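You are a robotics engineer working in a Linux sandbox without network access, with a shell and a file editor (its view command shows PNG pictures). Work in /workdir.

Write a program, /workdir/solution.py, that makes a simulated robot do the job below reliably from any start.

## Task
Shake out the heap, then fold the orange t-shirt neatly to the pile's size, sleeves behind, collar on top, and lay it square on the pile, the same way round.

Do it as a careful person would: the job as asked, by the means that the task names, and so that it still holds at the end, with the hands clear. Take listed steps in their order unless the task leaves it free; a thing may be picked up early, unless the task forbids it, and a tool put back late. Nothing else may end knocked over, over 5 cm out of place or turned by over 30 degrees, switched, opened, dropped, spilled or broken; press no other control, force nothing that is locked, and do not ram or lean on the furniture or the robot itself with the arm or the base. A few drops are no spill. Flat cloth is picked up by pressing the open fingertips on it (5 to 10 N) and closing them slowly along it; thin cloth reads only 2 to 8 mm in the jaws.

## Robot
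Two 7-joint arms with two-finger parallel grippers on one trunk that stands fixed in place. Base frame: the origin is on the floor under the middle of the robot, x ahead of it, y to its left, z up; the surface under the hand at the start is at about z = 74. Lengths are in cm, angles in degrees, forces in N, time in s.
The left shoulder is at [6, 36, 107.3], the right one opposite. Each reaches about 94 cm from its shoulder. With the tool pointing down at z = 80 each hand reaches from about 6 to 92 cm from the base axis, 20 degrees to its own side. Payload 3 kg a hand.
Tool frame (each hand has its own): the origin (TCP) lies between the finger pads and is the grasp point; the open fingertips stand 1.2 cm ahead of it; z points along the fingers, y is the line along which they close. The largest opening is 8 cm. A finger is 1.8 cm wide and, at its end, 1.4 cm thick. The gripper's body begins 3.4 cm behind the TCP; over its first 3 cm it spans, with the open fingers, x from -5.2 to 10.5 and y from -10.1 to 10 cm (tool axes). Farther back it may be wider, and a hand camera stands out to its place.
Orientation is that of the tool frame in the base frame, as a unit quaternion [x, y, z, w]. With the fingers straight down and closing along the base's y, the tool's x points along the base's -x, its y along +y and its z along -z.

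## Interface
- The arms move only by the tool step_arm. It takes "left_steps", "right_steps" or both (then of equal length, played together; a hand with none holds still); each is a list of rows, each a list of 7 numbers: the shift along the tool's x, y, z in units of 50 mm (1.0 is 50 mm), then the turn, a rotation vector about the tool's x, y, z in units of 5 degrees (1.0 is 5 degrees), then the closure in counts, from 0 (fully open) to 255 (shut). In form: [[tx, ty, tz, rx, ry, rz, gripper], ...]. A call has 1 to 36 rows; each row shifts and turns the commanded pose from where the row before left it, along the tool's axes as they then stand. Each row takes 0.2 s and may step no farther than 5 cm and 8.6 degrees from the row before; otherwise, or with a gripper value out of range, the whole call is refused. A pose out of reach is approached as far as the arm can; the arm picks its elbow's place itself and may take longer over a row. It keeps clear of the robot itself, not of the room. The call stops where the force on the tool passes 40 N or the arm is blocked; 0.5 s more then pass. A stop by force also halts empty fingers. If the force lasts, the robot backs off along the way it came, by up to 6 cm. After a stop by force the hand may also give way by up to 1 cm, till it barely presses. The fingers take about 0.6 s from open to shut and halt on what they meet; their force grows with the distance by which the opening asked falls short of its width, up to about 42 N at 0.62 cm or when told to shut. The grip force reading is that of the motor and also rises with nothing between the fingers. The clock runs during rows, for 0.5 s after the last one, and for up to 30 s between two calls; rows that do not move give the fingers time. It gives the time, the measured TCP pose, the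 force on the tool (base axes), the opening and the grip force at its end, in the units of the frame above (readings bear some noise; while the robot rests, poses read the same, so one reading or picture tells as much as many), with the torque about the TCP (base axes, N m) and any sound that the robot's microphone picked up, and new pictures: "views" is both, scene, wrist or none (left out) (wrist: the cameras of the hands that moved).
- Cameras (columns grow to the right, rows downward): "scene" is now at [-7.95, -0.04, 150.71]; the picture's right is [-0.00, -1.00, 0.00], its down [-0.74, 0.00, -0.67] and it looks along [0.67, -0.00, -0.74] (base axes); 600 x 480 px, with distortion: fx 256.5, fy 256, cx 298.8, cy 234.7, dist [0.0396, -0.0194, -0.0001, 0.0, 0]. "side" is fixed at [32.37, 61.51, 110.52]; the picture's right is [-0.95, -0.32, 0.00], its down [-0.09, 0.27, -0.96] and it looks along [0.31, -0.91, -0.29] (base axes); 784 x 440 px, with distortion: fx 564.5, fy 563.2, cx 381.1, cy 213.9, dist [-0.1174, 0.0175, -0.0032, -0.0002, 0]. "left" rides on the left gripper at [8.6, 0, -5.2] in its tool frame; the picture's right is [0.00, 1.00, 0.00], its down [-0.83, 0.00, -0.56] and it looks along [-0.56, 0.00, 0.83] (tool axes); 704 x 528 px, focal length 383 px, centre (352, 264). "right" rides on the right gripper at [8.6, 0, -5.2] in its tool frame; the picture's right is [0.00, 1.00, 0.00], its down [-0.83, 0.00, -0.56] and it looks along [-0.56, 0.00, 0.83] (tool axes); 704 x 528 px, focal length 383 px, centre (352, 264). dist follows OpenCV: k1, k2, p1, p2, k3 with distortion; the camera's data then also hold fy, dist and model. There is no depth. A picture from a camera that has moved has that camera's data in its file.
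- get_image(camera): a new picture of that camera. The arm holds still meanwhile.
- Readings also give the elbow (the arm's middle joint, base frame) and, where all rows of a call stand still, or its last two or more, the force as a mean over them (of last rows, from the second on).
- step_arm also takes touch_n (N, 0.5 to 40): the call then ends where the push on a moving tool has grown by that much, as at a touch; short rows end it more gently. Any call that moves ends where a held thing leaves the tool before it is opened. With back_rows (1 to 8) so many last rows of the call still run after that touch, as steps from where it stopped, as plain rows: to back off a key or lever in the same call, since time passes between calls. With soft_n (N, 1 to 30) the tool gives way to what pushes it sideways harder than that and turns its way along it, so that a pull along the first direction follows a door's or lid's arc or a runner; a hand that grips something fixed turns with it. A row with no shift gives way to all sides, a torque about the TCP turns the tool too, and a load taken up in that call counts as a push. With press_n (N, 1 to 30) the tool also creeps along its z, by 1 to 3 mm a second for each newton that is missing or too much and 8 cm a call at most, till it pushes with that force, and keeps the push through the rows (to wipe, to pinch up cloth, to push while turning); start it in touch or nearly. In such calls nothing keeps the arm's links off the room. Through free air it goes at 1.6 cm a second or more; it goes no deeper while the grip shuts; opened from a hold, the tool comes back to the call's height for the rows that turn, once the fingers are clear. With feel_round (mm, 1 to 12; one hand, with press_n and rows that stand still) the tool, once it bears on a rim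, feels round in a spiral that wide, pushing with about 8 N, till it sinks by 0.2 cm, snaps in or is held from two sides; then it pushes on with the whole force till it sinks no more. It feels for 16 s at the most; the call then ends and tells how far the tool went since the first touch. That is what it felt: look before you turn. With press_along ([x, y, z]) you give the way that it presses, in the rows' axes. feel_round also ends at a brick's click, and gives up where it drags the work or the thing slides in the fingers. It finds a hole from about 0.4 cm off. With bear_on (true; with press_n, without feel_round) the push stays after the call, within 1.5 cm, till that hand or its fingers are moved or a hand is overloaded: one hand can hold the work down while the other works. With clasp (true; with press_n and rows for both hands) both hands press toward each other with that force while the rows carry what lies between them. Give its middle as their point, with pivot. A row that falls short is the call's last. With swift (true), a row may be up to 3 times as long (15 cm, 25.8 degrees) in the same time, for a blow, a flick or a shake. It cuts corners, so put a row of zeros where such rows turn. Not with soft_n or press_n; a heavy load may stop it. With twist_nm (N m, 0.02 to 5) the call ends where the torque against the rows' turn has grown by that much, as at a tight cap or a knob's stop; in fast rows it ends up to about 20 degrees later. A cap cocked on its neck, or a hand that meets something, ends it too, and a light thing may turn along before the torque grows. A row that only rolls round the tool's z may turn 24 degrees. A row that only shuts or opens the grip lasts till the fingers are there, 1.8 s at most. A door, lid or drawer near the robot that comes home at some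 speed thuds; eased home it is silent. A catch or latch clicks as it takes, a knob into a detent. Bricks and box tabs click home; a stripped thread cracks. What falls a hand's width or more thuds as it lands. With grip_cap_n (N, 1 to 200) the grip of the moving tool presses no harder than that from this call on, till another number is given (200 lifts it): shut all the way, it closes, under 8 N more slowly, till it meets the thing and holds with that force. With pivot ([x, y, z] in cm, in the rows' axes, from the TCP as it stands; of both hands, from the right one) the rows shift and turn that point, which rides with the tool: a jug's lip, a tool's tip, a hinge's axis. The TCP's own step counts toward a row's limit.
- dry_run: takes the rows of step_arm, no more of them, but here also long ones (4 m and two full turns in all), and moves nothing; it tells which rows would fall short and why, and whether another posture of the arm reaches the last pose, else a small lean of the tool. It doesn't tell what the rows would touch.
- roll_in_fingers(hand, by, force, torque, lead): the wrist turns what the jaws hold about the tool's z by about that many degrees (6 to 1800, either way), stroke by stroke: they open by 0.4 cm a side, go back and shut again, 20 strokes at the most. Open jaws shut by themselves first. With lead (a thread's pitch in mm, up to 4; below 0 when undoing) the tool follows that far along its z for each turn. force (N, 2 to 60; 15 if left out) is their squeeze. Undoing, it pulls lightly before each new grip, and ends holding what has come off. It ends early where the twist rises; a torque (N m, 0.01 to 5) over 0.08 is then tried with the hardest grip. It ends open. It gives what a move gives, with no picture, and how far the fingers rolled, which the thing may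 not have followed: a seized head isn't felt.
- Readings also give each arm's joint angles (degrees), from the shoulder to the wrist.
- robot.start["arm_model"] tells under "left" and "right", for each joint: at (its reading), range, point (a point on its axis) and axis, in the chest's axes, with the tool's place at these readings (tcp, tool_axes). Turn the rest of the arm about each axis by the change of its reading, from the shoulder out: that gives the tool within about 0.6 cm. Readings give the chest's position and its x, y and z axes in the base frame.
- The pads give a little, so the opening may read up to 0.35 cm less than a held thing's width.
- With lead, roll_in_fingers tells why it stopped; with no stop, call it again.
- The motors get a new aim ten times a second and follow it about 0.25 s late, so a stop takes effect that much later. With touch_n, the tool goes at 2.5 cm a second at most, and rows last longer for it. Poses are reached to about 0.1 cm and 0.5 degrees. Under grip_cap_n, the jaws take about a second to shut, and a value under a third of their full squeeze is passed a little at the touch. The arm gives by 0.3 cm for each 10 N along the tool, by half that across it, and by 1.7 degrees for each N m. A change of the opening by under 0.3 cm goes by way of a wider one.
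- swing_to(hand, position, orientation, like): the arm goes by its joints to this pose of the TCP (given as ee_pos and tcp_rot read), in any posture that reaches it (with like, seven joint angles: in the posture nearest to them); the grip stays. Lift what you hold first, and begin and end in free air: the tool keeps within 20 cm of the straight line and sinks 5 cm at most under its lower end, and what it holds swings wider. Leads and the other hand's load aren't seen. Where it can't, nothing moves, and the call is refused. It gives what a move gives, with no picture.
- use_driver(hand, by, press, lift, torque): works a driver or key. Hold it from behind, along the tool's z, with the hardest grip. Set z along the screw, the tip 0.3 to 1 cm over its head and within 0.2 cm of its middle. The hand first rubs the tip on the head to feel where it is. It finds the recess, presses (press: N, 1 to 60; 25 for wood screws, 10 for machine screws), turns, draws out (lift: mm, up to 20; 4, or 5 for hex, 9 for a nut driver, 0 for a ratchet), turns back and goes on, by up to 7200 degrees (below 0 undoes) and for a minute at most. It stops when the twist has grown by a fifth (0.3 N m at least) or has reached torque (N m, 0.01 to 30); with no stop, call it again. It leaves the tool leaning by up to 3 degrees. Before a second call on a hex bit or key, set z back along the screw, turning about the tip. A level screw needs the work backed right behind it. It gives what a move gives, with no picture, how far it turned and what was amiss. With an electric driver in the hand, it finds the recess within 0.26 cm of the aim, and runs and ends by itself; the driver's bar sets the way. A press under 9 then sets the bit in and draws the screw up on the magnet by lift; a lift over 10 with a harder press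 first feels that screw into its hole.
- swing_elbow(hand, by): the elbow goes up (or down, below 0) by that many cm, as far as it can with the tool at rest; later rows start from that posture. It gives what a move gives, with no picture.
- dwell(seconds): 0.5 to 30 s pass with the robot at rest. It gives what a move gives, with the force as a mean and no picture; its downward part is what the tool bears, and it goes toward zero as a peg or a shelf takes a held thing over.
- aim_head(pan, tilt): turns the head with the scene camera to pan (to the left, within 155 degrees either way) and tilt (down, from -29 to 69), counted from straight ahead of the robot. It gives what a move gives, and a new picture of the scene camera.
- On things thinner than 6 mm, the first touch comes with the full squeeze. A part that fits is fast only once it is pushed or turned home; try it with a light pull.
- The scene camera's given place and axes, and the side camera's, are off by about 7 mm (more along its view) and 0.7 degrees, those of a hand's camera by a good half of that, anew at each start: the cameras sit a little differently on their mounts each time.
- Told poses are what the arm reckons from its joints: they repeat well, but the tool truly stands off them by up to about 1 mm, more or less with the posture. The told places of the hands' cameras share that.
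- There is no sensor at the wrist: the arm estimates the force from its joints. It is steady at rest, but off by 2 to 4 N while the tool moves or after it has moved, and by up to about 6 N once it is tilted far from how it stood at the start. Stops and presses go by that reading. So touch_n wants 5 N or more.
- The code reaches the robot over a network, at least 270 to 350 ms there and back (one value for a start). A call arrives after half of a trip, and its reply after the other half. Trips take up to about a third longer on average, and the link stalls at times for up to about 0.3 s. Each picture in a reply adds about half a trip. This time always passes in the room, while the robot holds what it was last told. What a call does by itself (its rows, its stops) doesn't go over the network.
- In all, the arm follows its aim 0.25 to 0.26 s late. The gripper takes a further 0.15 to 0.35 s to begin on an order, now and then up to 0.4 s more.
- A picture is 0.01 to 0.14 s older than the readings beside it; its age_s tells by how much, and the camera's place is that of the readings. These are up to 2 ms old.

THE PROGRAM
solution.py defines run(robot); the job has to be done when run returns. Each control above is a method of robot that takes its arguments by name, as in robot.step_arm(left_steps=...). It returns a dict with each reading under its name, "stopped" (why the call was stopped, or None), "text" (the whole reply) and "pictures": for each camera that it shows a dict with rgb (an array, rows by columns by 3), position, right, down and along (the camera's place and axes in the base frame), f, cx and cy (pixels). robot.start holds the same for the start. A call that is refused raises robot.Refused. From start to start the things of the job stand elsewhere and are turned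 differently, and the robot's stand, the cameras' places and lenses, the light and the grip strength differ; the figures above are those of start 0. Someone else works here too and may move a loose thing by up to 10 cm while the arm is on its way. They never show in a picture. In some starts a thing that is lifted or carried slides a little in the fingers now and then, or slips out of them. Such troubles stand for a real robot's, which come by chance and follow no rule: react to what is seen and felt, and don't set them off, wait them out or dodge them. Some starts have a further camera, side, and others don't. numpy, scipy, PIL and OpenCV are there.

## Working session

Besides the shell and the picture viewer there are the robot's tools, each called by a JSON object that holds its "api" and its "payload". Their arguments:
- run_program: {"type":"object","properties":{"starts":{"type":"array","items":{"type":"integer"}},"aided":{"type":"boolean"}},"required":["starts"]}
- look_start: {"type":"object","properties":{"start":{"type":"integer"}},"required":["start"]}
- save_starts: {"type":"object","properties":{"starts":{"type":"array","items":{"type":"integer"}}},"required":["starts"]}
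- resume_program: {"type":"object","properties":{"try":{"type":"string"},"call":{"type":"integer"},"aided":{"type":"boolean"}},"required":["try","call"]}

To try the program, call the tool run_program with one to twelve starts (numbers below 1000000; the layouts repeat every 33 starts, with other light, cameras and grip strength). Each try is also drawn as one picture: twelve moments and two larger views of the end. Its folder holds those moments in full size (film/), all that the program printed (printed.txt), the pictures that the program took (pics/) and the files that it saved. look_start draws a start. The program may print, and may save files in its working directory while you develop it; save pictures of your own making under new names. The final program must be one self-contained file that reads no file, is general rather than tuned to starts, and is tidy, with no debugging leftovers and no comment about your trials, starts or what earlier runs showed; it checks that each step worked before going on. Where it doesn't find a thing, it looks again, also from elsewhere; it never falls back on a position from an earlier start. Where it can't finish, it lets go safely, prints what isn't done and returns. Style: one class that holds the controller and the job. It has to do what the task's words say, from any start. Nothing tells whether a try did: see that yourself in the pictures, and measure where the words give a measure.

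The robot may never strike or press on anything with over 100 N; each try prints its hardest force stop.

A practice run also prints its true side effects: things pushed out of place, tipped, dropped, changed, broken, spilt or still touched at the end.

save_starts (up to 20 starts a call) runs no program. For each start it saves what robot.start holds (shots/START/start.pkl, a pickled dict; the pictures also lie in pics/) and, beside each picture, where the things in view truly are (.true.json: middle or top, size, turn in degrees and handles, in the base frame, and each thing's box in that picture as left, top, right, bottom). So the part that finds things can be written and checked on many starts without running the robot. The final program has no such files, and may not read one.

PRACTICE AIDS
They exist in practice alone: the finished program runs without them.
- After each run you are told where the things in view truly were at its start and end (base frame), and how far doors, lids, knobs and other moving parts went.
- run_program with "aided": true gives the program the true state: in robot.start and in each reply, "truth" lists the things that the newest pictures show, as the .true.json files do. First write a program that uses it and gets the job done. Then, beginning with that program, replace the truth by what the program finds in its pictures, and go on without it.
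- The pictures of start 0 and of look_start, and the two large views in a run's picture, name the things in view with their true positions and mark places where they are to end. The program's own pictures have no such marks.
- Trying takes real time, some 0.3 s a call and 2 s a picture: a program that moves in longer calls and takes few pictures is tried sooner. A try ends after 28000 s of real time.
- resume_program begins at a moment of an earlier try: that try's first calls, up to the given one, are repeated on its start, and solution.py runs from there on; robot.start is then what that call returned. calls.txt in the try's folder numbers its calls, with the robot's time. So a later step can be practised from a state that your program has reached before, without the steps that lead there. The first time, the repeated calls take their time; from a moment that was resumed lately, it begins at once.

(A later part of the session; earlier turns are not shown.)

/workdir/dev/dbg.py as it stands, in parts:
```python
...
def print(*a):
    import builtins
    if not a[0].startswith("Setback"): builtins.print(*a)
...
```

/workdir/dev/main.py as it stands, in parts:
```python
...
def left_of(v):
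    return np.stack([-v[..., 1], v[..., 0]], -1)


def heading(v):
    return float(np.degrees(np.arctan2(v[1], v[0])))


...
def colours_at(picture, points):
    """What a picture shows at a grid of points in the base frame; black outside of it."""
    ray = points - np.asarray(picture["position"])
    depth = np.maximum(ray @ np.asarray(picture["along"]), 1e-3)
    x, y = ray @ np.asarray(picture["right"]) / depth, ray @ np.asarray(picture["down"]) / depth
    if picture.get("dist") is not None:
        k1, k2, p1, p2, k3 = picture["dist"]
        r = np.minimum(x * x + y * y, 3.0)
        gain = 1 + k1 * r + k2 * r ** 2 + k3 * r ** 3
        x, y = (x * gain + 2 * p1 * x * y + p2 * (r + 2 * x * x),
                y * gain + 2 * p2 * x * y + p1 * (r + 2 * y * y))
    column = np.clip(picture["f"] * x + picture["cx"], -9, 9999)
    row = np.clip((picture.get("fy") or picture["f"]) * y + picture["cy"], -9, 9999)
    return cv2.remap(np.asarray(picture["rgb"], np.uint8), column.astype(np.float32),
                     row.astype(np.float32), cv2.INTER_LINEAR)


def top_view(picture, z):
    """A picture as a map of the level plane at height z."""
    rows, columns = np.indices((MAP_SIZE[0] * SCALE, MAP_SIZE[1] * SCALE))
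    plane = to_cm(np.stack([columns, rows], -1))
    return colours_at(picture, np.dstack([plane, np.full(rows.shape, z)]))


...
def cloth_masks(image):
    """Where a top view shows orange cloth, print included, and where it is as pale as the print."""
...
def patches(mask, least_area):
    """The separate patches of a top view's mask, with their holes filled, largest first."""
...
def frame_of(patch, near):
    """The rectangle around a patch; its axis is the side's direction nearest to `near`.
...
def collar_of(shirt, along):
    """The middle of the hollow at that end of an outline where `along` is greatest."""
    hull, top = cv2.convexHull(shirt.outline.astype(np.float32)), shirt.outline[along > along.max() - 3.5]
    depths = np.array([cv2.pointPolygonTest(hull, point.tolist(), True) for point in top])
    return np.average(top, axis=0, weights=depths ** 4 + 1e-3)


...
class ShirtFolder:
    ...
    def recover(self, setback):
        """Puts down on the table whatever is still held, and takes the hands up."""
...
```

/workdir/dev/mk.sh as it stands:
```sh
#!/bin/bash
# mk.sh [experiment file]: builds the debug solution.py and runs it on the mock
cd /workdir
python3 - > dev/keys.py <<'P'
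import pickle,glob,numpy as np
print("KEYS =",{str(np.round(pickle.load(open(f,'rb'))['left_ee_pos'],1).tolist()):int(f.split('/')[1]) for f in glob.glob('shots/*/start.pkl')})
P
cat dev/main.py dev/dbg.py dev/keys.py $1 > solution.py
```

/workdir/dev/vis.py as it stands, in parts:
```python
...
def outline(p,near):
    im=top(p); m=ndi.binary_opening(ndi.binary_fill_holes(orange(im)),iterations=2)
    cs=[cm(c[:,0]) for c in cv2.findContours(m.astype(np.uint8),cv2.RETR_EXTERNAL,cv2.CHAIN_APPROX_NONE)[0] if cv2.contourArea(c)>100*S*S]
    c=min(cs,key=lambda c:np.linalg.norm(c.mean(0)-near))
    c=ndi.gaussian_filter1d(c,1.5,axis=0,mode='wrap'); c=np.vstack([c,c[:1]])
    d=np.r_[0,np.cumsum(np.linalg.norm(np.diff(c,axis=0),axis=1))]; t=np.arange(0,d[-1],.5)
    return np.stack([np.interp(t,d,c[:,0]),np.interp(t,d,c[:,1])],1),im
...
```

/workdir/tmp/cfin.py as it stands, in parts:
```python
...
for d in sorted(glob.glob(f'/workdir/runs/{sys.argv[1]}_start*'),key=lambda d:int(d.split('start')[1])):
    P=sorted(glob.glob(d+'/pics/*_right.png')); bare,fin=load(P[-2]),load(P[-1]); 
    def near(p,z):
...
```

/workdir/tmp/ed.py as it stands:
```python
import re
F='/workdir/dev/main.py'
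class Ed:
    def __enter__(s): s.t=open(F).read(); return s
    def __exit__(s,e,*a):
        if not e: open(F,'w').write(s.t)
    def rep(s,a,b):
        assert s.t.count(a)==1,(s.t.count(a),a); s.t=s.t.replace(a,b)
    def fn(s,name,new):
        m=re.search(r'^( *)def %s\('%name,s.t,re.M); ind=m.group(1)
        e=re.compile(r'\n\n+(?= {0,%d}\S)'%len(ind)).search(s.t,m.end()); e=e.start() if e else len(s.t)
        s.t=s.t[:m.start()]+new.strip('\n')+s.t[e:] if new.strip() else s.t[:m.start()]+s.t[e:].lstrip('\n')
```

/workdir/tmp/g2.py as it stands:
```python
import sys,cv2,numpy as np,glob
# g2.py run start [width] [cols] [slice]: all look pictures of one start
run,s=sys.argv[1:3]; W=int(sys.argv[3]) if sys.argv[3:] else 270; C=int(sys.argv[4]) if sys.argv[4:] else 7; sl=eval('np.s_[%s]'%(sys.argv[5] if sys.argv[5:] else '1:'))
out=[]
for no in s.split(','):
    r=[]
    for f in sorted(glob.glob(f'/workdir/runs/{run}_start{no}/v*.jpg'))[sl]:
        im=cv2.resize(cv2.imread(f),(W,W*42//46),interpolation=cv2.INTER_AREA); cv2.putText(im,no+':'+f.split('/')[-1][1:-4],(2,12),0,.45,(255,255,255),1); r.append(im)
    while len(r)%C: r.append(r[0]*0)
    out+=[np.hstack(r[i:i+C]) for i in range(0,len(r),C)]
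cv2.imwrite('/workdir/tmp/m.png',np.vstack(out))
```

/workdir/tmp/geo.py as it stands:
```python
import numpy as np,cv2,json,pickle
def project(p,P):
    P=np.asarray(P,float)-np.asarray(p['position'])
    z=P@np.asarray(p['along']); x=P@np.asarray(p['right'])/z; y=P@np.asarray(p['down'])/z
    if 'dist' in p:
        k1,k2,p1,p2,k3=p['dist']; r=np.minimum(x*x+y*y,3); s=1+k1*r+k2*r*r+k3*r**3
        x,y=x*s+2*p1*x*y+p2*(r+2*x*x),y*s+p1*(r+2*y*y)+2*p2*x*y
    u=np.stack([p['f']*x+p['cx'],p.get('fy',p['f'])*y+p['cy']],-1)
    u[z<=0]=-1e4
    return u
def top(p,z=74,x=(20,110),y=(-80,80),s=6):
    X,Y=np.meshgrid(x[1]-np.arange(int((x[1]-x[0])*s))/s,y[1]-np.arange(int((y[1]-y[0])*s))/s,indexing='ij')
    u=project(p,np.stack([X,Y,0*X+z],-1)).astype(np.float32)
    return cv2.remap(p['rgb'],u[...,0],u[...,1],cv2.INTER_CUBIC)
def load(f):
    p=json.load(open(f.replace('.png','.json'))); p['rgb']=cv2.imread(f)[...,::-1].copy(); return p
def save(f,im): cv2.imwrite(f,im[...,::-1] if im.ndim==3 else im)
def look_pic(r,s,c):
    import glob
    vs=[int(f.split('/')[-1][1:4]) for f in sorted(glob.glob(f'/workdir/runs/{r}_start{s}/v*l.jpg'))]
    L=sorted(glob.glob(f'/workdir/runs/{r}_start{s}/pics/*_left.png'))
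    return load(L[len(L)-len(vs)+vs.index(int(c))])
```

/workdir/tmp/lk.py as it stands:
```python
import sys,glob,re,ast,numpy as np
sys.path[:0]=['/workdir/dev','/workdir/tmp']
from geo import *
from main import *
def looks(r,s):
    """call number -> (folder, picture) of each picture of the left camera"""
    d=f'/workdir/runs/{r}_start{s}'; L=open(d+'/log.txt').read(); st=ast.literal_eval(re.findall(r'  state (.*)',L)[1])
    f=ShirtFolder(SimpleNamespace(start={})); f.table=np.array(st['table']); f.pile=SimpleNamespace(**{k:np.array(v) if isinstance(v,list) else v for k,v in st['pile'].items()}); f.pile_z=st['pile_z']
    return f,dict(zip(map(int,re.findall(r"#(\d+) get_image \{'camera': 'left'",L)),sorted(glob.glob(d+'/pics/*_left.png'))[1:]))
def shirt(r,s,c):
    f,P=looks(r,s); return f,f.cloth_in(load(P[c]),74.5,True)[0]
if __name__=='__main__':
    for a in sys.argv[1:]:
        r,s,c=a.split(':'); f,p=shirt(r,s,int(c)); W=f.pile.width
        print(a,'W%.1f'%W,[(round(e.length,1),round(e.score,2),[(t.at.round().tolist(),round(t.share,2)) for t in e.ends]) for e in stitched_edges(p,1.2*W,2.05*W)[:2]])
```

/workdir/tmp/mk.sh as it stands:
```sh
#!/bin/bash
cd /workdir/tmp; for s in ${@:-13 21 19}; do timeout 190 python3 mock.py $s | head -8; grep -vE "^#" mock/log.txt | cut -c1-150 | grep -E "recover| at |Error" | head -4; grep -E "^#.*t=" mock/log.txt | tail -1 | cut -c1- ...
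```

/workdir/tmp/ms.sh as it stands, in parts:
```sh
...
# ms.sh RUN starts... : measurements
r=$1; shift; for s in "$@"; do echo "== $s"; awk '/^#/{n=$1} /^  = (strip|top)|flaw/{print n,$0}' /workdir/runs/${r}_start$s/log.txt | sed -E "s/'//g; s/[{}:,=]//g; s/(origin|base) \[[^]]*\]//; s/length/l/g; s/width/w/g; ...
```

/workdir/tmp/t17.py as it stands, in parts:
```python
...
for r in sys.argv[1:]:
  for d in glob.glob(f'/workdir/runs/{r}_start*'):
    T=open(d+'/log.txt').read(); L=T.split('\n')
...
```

View /workdir/tmp/m.png

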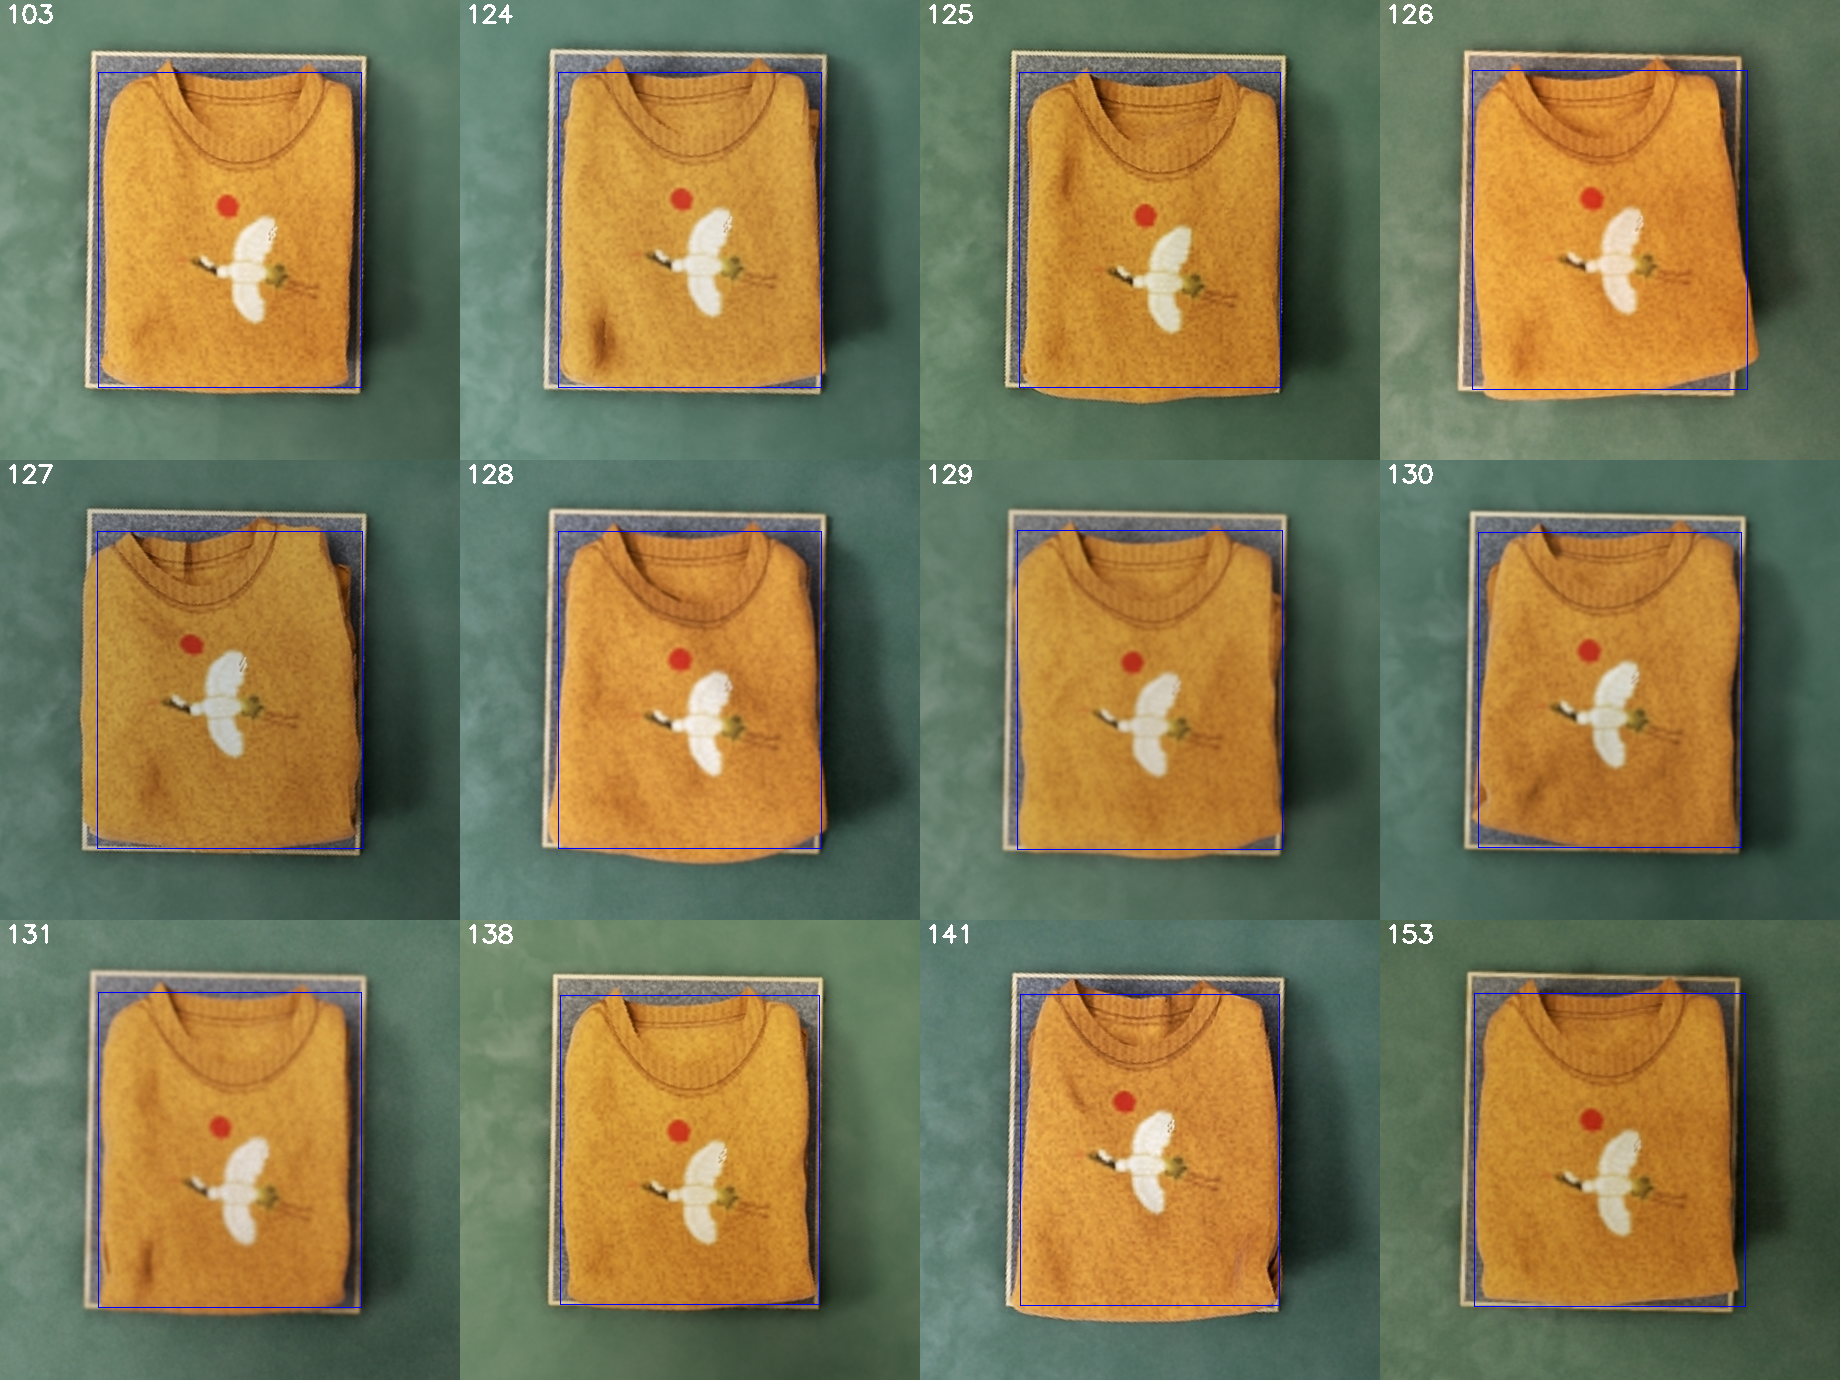

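```bash
cd /workdir/tmp; cat off.py | head -30; for s in 127 126 141 130 124; do echo == $s; grep -E "= strip|= area.*length" ../runs/038_start$s/log.txt | sed -E "s/'axes': \[\[[^]]*\], \[[^]]*\]\], //; s/'//g" | cut -c1-240 | tail -5; done; python3 g2.py 038 127,126 368 5 -5: ; grep -h "STOP.*force on the tool\b.*\(passed\|exceed\|40\)" ../runs/038_*/log.txt | cut -c1-250 | head -5; python3 fs.py 038 | cut -c1-250
```

```text
# off.py RUN: offsets of the shirt on the pile at each view
import sys,glob,re,ast,numpy as np
for d in sorted(glob.glob(f'/workdir/runs/{sys.argv[1]}_start*'),key=lambda d:int(d.split('start')[1])):
    L=open(d+'/log.txt').read().split('FETCH')[0]
    if '] rub_pile' not in L: continue
    a,b=L.rsplit('  state ',1); p=ast.literal_eval(b.split('\n')[0])['pile']; ax=np.array(p['axis']); A=np.array([ax,[-ax[1],ax[0]]])
    pk=ast.literal_eval(re.findall(r"= strip \{.*?\} (.*)",a)[-1])
    s='%3s ax %3.0f packet %.1f x %.1f'%(d.split('start')[1],np.degrees(np.arctan2(ax[1],ax[0])),pk['length'],pk['width'])
    for z,t in re.findall(r"(?:truth \{'top_z': ([\d.]+).*\n)?  = top (.*)",b):
        t=ast.literal_eval(t); o=A@(np.array(t['centre'])-p['centre'])
        s+=' | off %4.1f %4.1f %4.1fx%.1f r%3.0f z%s'%(*o,t['length'],t['width'],np.degrees(np.arcsin(A[1]@t['axis'])),z)
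    print(s)
== 127
  = area 1340 hem True {origin: [37.28, 9.06], length: 44.44, collar: 0.0, hem_width: 32.43, flaw: 0.7, face_up: 1.0}
  = strip {origin: [38.71, -13.19], length: 44.98, collar: 9.82, hem_width: 24.47} {centre: [54.0, 8.88], axis: [0.08, 1.0], length: 44.74, width: 35.37, area: 1157.79, fill: 0.73, notch: 0.94}
  = strip {origin: [39.99, -13.31], length: 44.79, collar: 10.42, hem_width: 19.4} {centre: [49.09, 9.08], axis: [-0.02, 1.0], length: 45.02, width: 19.99, area: 839.19, fill: 0.93, notch: 1.57}
  = strip {origin: [39.92, 3.91], length: 23.13, collar: 10.39, hem_width: 19.64} {centre: [49.08, 15.8], axis: [-0.06, 1.0], length: 23.08, width: 20.09, area: 421.0, fill: 0.91, notch: 1.55}
== 126
  = area 1338 hem True {origin: [36.54, 16.53], length: 44.45, collar: 0.0, hem_width: 32.28, flaw: 1.31, face_up: 0.0}
  = strip {origin: [38.71, -4.79], length: 44.45, collar: 9.29, hem_width: 25.04} {centre: [53.29, 17.2], axis: [0.03, 1.0], length: 44.94, width: 34.84, area: 1147.87, fill: 0.73, notch: 1.11}
  = strip {origin: [38.59, -4.98], length: 44.5, collar: 9.9, hem_width: 26.62} {centre: [54.6, 16.93], axis: [0.03, 1.0], length: 45.04, width: 35.0, area: 1185.63, fill: 0.75, notch: 1.2}
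  = strip {origin: [39.57, -4.99], length: 44.43, collar: 9.9, hem_width: 19.63} {centre: [48.91, 17.08], axis: [-0.03, 1.0], length: 44.33, width: 19.78, area: 834.88, fill: 0.95, notch: 1.13}
  = strip {origin: [38.87, 6.85], length: 23.06, collar: 9.82, hem_width: 19.71} {centre: [48.46, 18.21], axis: [-0.03, 1.0], length: 22.84, width: 19.7, area: 419.01, fill: 0.93, notch: 1.17}
== 141
  = area 1252 hem True {origin: [36.06, 17.65], length: 43.04, collar: 0.0, hem_width: 30.53, flaw: 0.88, face_up: 1.0}
  = strip {origin: [38.63, -3.43], length: 43.58, collar: 9.71, hem_width: 24.08} {centre: [53.28, 18.17], axis: [0.06, 1.0], length: 43.82, width: 34.63, area: 1118.8, fill: 0.74, notch: 0.93}
  = strip {origin: [39.77, -3.55], length: 43.33, collar: 9.54, hem_width: 18.36} {centre: [48.18, 18.1], axis: [-0.04, 1.0], length: 43.53, width: 18.96, area: 766.56, fill: 0.93, notch: 1.4}
  = strip {origin: [39.42, 7.21], length: 22.99, collar: 9.83, hem_width: 19.12} {centre: [48.31, 19.08], axis: [-0.04, 1.0], length: 23.08, width: 19.38, area: 400.31, fill: 0.89, notch: 1.34}
== 130
  = area 1442 hem True {origin: [38.06, 20.95], length: 44.9, collar: 0.0, hem_width: 32.65, flaw: 2.63, face_up: 1.0}
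  = area 1414 hem True {origin: [36.96, 20.77], length: 44.99, collar: 0.0, hem_width: 32.52, flaw: 1.95, face_up: 1.0}
  = strip {origin: [38.65, -1.54], length: 45.06, collar: 9.3, hem_width: 24.38} {centre: [53.82, 20.29], axis: [0.1, 1.0], length: 44.17, width: 35.87, area: 1164.77, fill: 0.74, notch: 1.16}
  = strip {origin: [40.1, -1.77], length: 44.66, collar: 9.16, hem_width: 17.8} {centre: [48.32, 20.19], axis: [0.01, 1.0], length: 44.83, width: 19.48, area: 788.61, fill: 0.9, notch: 1.16}
  = strip {origin: [39.79, 6.09], length: 22.85, collar: 9.55, hem_width: 19.25} {centre: [49.11, 17.52], axis: [-0.03, 1.0], length: 22.95, width: 19.38, area: 408.35, fill: 0.92, notch: 1.26}
== 124
  = area 1317 hem True {origin: [36.11, 11.59], length: 43.78, collar: 0.0, hem_width: 31.17, flaw: 1.41, face_up: 0.0}
  = strip {origin: [38.79, -10.47], length: 43.78, collar: 8.72, hem_width: 24.66} {centre: [53.7, 10.57], axis: [0.08, 1.0], length: 43.94, width: 34.92, area: 1115.86, fill: 0.73, notch: 1.19}
  = strip {origin: [38.57, -10.43], length: 43.64, collar: 9.0, hem_width: 24.29} {centre: [54.04, 10.41], axis: [0.07, 1.0], length: 44.41, width: 34.38, area: 1111.43, fill: 0.73, notch: 0.81}
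  = strip {origin: [39.89, -10.86], length: 43.48, collar: 9.28, hem_width: 17.61} {centre: [48.56, 10.7], axis: [0.0, 1.0], length: 43.64, width: 18.57, area: 762.96, fill: 0.94, notch: 1.22}
  = strip {origin: [39.96, 5.82], length: 22.17, collar: 9.63, hem_width: 18.53} {centre: [49.08, 16.98], axis: [-0.03, 1.0], length: 22.08, width: 19.12, area: 389.02, fill: 0.92, notch: 1.13}
#99 [1398s t=275.4] close | l [61.7, 31.5, 75.6] F[-1, 0, 2] g2.0/0 e[30, 29, 128] | r [38.5, -6.3, 75.3] F[-1, 0, -1] g2.33/2 e[24, -25, 132] STOP row 4 (right hand): the force on the tool passed its limit at 40 N (t
#49 [546s t=128.4] close | l [67.0, 23.4, 75.6] F[-1, 0, 2] g1.78/0 e[31, 26, 125] | r [37.2, -9.0, 75.4] F[1, -1, 3] g2.0/0 e[24, -26, 133] STOP row 4 (right hand): the force on the tool passed its limit at 40 N (t
#50 [557s t=130.0] close | l [67.0, 23.4, 75.6] F[0, -1, 2] g0.37/26 e[31, 26, 125] | r [37.2, -9.0, 75.4] F[1, -1, 2] g0.48/9 e[24, -26, 133] STOP row 1 (right hand): the force on the tool passed its limit at 40 N (t
103 p22.6x18.7 | l44.9 c 8.0 h25.0 w25.0 a  0 | S g.27,.25 c 8.3 17.7 17.6 17.4 18.0 a  1 | H 22.8 18.4 | T 23.3 18.4
124 p22.6x18.8 | l43.7 c 9.0 h24.3 w24.6 a -0 | S g.24,.32 c 9.3 17.7 18.0 18.2 18.6 a  1 | H 22.1 19.1 | T 23.5 18.9
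125 p22.6x18.9 | l44.6 c 8.9 h25.2 w25.6 a -0 | S g.3,.26  c 9.4 18.4 18.3 18.2 18.3 a  1 | H 22.8 19.3 | T 23.6 18.7
126 p22.8x19.6 | l44.5 c 9.9 h26.6 w26.7 a  1 | S g.28,.31 c10.0 19.5 19.7 19.7 19.3 a  1 | H 23.1 19.8 | T 23.9 19.8
127 p22.7x19.0 | l44.9 c 9.8 h24.5 w24.9 a  1 | S g.23,.24 c10.5 19.9 19.6 19.3 19.4 a  2 | H 23.1 20.1 | T 23.6 20.0
128 p22.6x18.8 | l43.6 c 9.3 h24.1 w24.4 a  0 | S g.31,.27 c 9.5 18.6 19.0 18.9 18.6 a  1 | H 23.1 18.9 | T 23.8 20.1
129 p22.9x19.1 | l44.2 c 8.5 h26.6 w26.6 a -1 | S g.28,.24 c 8.8 18.1 17.9 18.4 18.4 a  0 | H 22.8 18.7 | T 23.8 19.4
130 p22.5x18.7 | l45.2 c 9.3 h24.3 w24.9 a  1 | S g.25,.32 c 9.3 18.3 18.0 18.0 19.0 a  1 | H 23.0 19.4 | T 23.3 18.8
131 p22.5x18.8 | l45.4 c 8.3 h25.8 w25.8 a -0 | S g.25,.3  c 8.6 17.2 17.6 17.6 17.6 a  0 | H 23.1 18.3 | T 23.2 18.1
138 p22.2x18.5 | l44.7 c 8.7 h24.5 w24.8 a -1 | S g.27,.3  c 9.3 17.9 18.0 17.7 18.3 a -0 | H 22.9 18.7 | T 22.9 18.4
141 p22.3x18.5 | l43.6 c 9.4 h24.2 w25.0 a  2 | S g.26,.34 c 9.5 18.7 18.4 18.3 18.3 a  2 | H 23.0 19.3 | T 24.1 19.1
153 p22.4x19.3 | l43.8 c 8.8 h24.7 w25.0 a -1 | S g.24,.24 c 9.2 18.0 18.3 18.3 19.2 a -0 | H 22.7 19.6 | T 23.4 19.0
```

View /workdir/tmp/m.png

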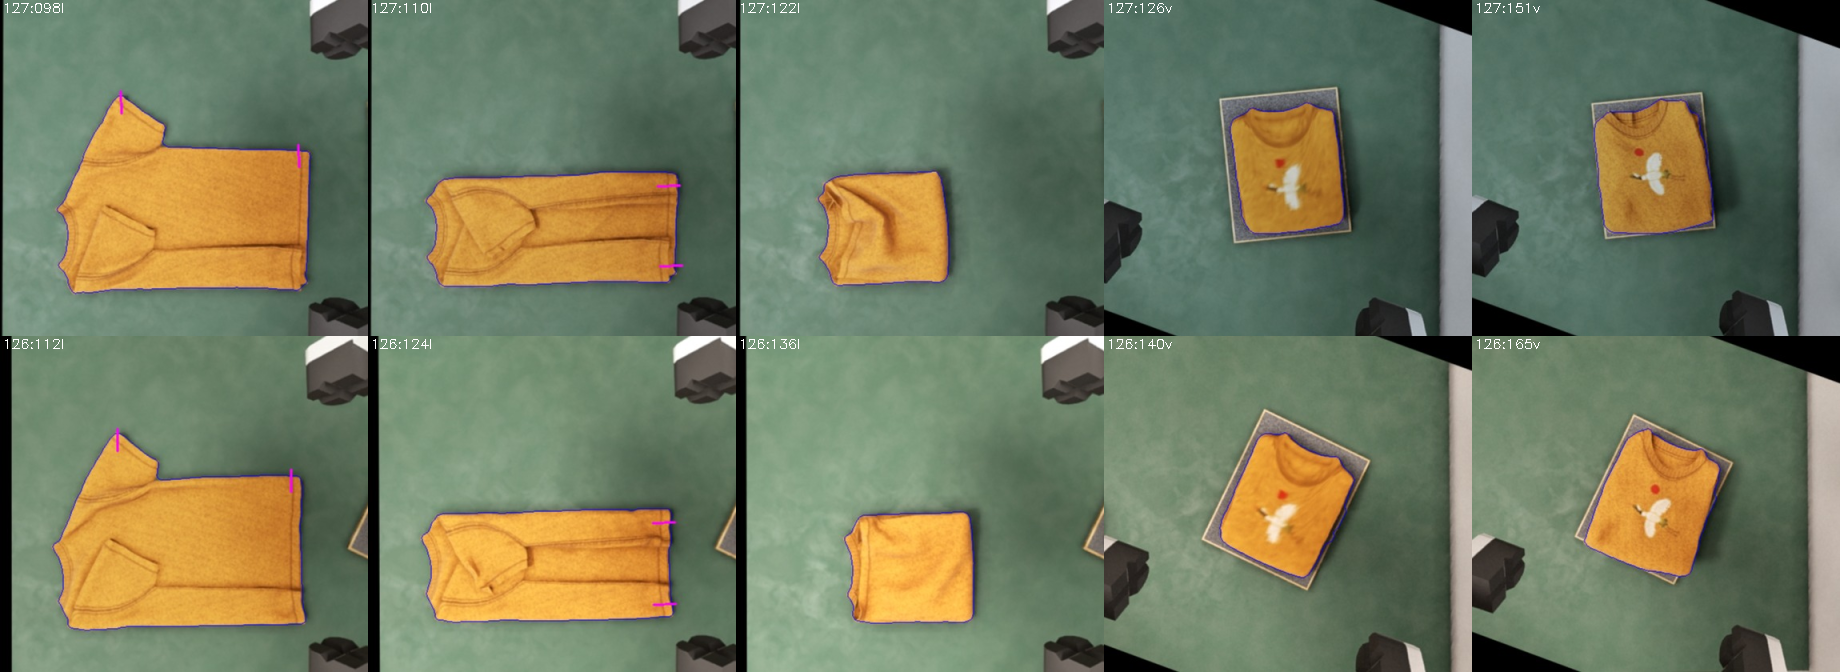

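```bash
cd /workdir/tmp; cat > pk.py <<'P'
from lk import *
T=[]
for r in sys.argv[1:]:
  for d in sorted(glob.glob(f'/workdir/runs/{r}_start*'),key=lambda d:int(d.split('start')[1])):
    p=load(sorted(glob.glob(d+'/pics/*_left.png'))[-1]); q=min(patches(cloth_masks(top_view(p,75))[0],200),key=lambda q:np.linalg.norm(q.centre-np.array(p['position'][:2])))
    S=8;n=224; g=(np.indices((n,n)).transpose(1,2,0)-n/2)/S
    t=colours_at(p,np.dstack([q.centre-g,np.full((n,n),75)])).copy(); cv2.putText(t,d.split('/')[-1].replace('_start',':'),(3,14),0,.45,(255,255,255),1); T.append(t)
while len(T)%6:T.append(T[0]*0)
cv2.imwrite('m.png',np.vstack([np.hstack(T[i:i+6]) for i in range(0,len(T),6)])[...,::-1])
P
python3 pk.py 035 038
```

```text
(no output)
```

View /workdir/tmp/m.png

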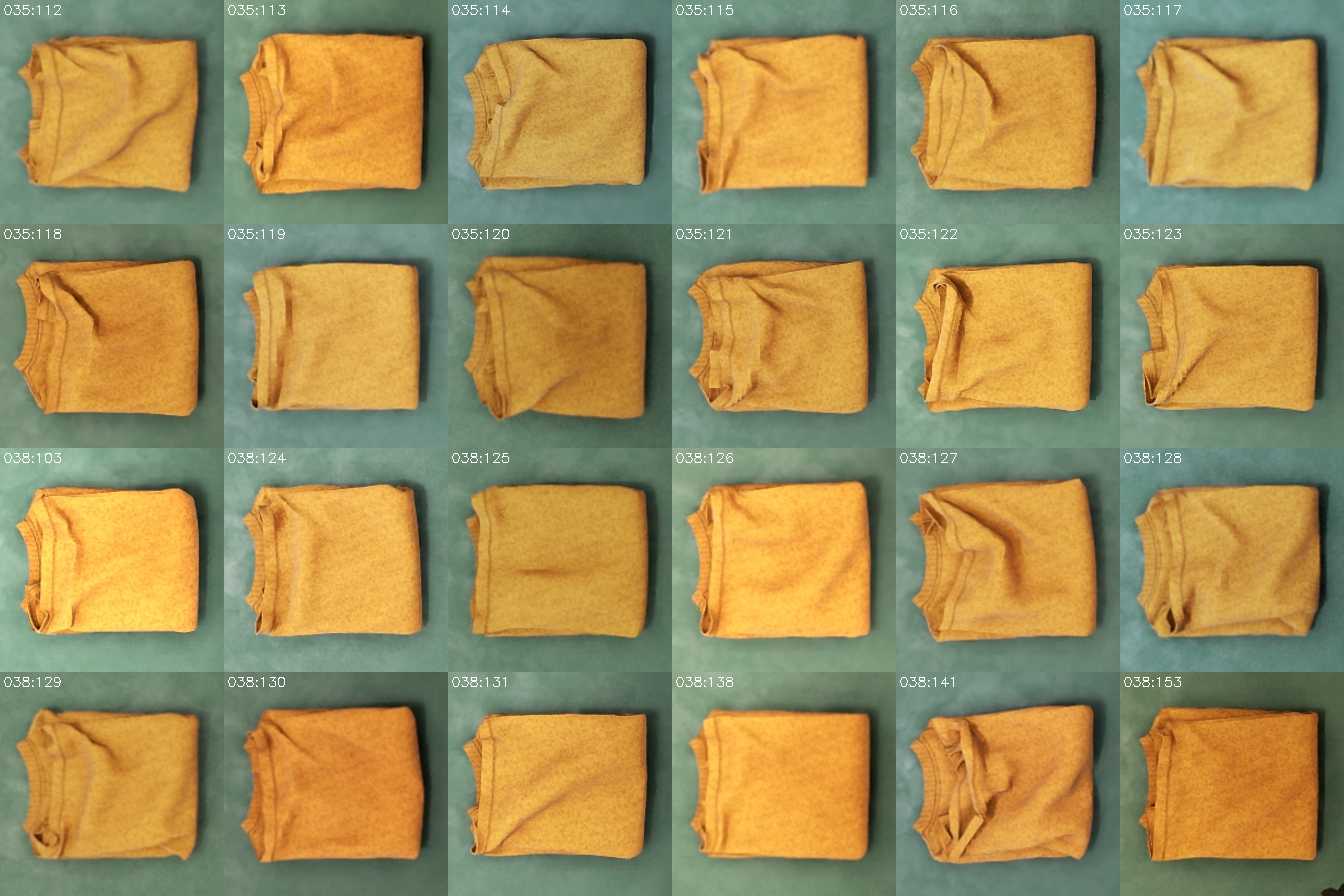

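```bash
cd /workdir/tmp; cat > t22.py <<'P'
from lk import *
for r in sys.argv[1:]:
  out=[]
  for d in sorted(glob.glob(f'/workdir/runs/{r}_start*'),key=lambda d:int(d.split('start')[1])):
    P=sorted(glob.glob(d+'/pics/*_right.png'))
    def near(p,z):
        return min(patches(cloth_masks(top_view(p,z))[0],100),key=lambda q:np.linalg.norm(q.centre-np.array(p['position'][:2])))
    b=near(load(P[3]),77.6); f=near(load(P[-1]),80.6)
    B=max((frame_of(b,n) for n in (0,90,180,270)),key=lambda F:(F.length>=F.width,F.notch)); F=frame_of(f,heading(B.axis))
    c=(collar_of(f,f.outline@F.axis)-F.centre)@left_of(F.axis)
    out.append('%s:%.1f/%.1f'%(d.split('start')[1],c,F.notch))
  print(r,*out)
P
python3 t22.py 031 032 033 035 038
```

```text
031 39:0.5/1.0 42:-0.0/0.8 43:1.4/1.0 45:0.6/0.9 47:0.1/1.4 49:0.3/0.9 51:0.1/0.9 53:-0.2/0.8 55:0.3/1.0 56:1.3/1.0 58:-0.1/0.8 60:-0.1/1.3
032 59:0.8/1.1 61:-0.7/0.9 62:0.4/0.8 63:0.5/1.1 64:-0.1/0.8 65:0.2/0.9 70:0.3/0.9 80:0.1/0.9 81:0.2/0.8 82:-0.5/0.9 83:-0.1/0.9 85:1.9/0.9
033 99:-0.0/0.9 100:0.1/0.8 101:-0.2/0.9 102:-0.1/0.9 104:0.1/1.0 105:0.2/1.4 106:0.1/1.1 107:-1.0/1.0 108:1.4/1.0 109:0.7/1.2 110:0.8/0.8 111:0.8/0.9
035 112:0.0/1.4 113:0.1/0.8 114:-0.5/0.9 115:0.5/1.1 116:-0.4/0.8 117:-0.1/0.9 118:1.5/1.0 119:0.4/0.9 120:2.6/1.3 121:0.2/1.2 122:-1.2/0.8 123:-0.3/1.0
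038 103:-0.2/0.9 124:0.5/1.0 125:-0.0/0.8 126:0.4/1.1 127:1.1/1.0 128:-0.2/0.8 129:0.5/1.1 130:1.0/0.9 131:-0.4/0.8 138:0.7/0.8 141:0.7/1.0 153:0.1/1.1
```

```bash
cd /workdir/tmp; python3 - <<'P'
from ed import Ed
with Ed() as e:
    e.rep('''            if not shirt.face_up or shirt.area < 0.9 * pile.area or overhang > 3.2:''',
'''            collar_on_top = shirt.face_up and frame.notch > 0.3
            if not collar_on_top or shirt.area < 0.9 * pile.area or overhang > 3.2:''')
    e.rep('''            except (RuntimeError, self.robot.Refused) as setback:
                self.recover(setback)
        print''','''            except (RuntimeError, ValueError, self.robot.Refused) as setback:
                self.recover(setback)
        print''')
P
cd ..; bash dev/mk.sh; bash tmp/mk.sh 21 | head -4; cp dev/main.py dev/main_v36.py; cp dev/main.py solution.py; python3 - <<'P'
import ast,sys
src=open('/workdir/solution.py').read(); t=ast.parse(src)
import re
names=[n.name for n in ast.walk(t) if isinstance(n,ast.FunctionDef)]+[x.id for n in t.body if isinstance(n,ast.Assign) for x in n.targets]+['suppress','combinations','permutations','product','SimpleNamespace']
print('unused:',[n for n in names if len(re.findall(r'\b'+n+r'\b',src))<2])
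print([l for l in src.split('\n') if 'print(' in l or 'open(' in l or 'truth' in l])
P
awk 'length>120' solution.py
```

```text
EXC TimeoutError('sim limit')
  > recover ['the shirt does not lie square on the pile'] {}
    at ['run', 'square_up'] | []
  > recover ['the shirt would not come flat'] {}
unused: ['__init__']
['        print("Setback:", setback)', '        print("Not done:", undone)']
```

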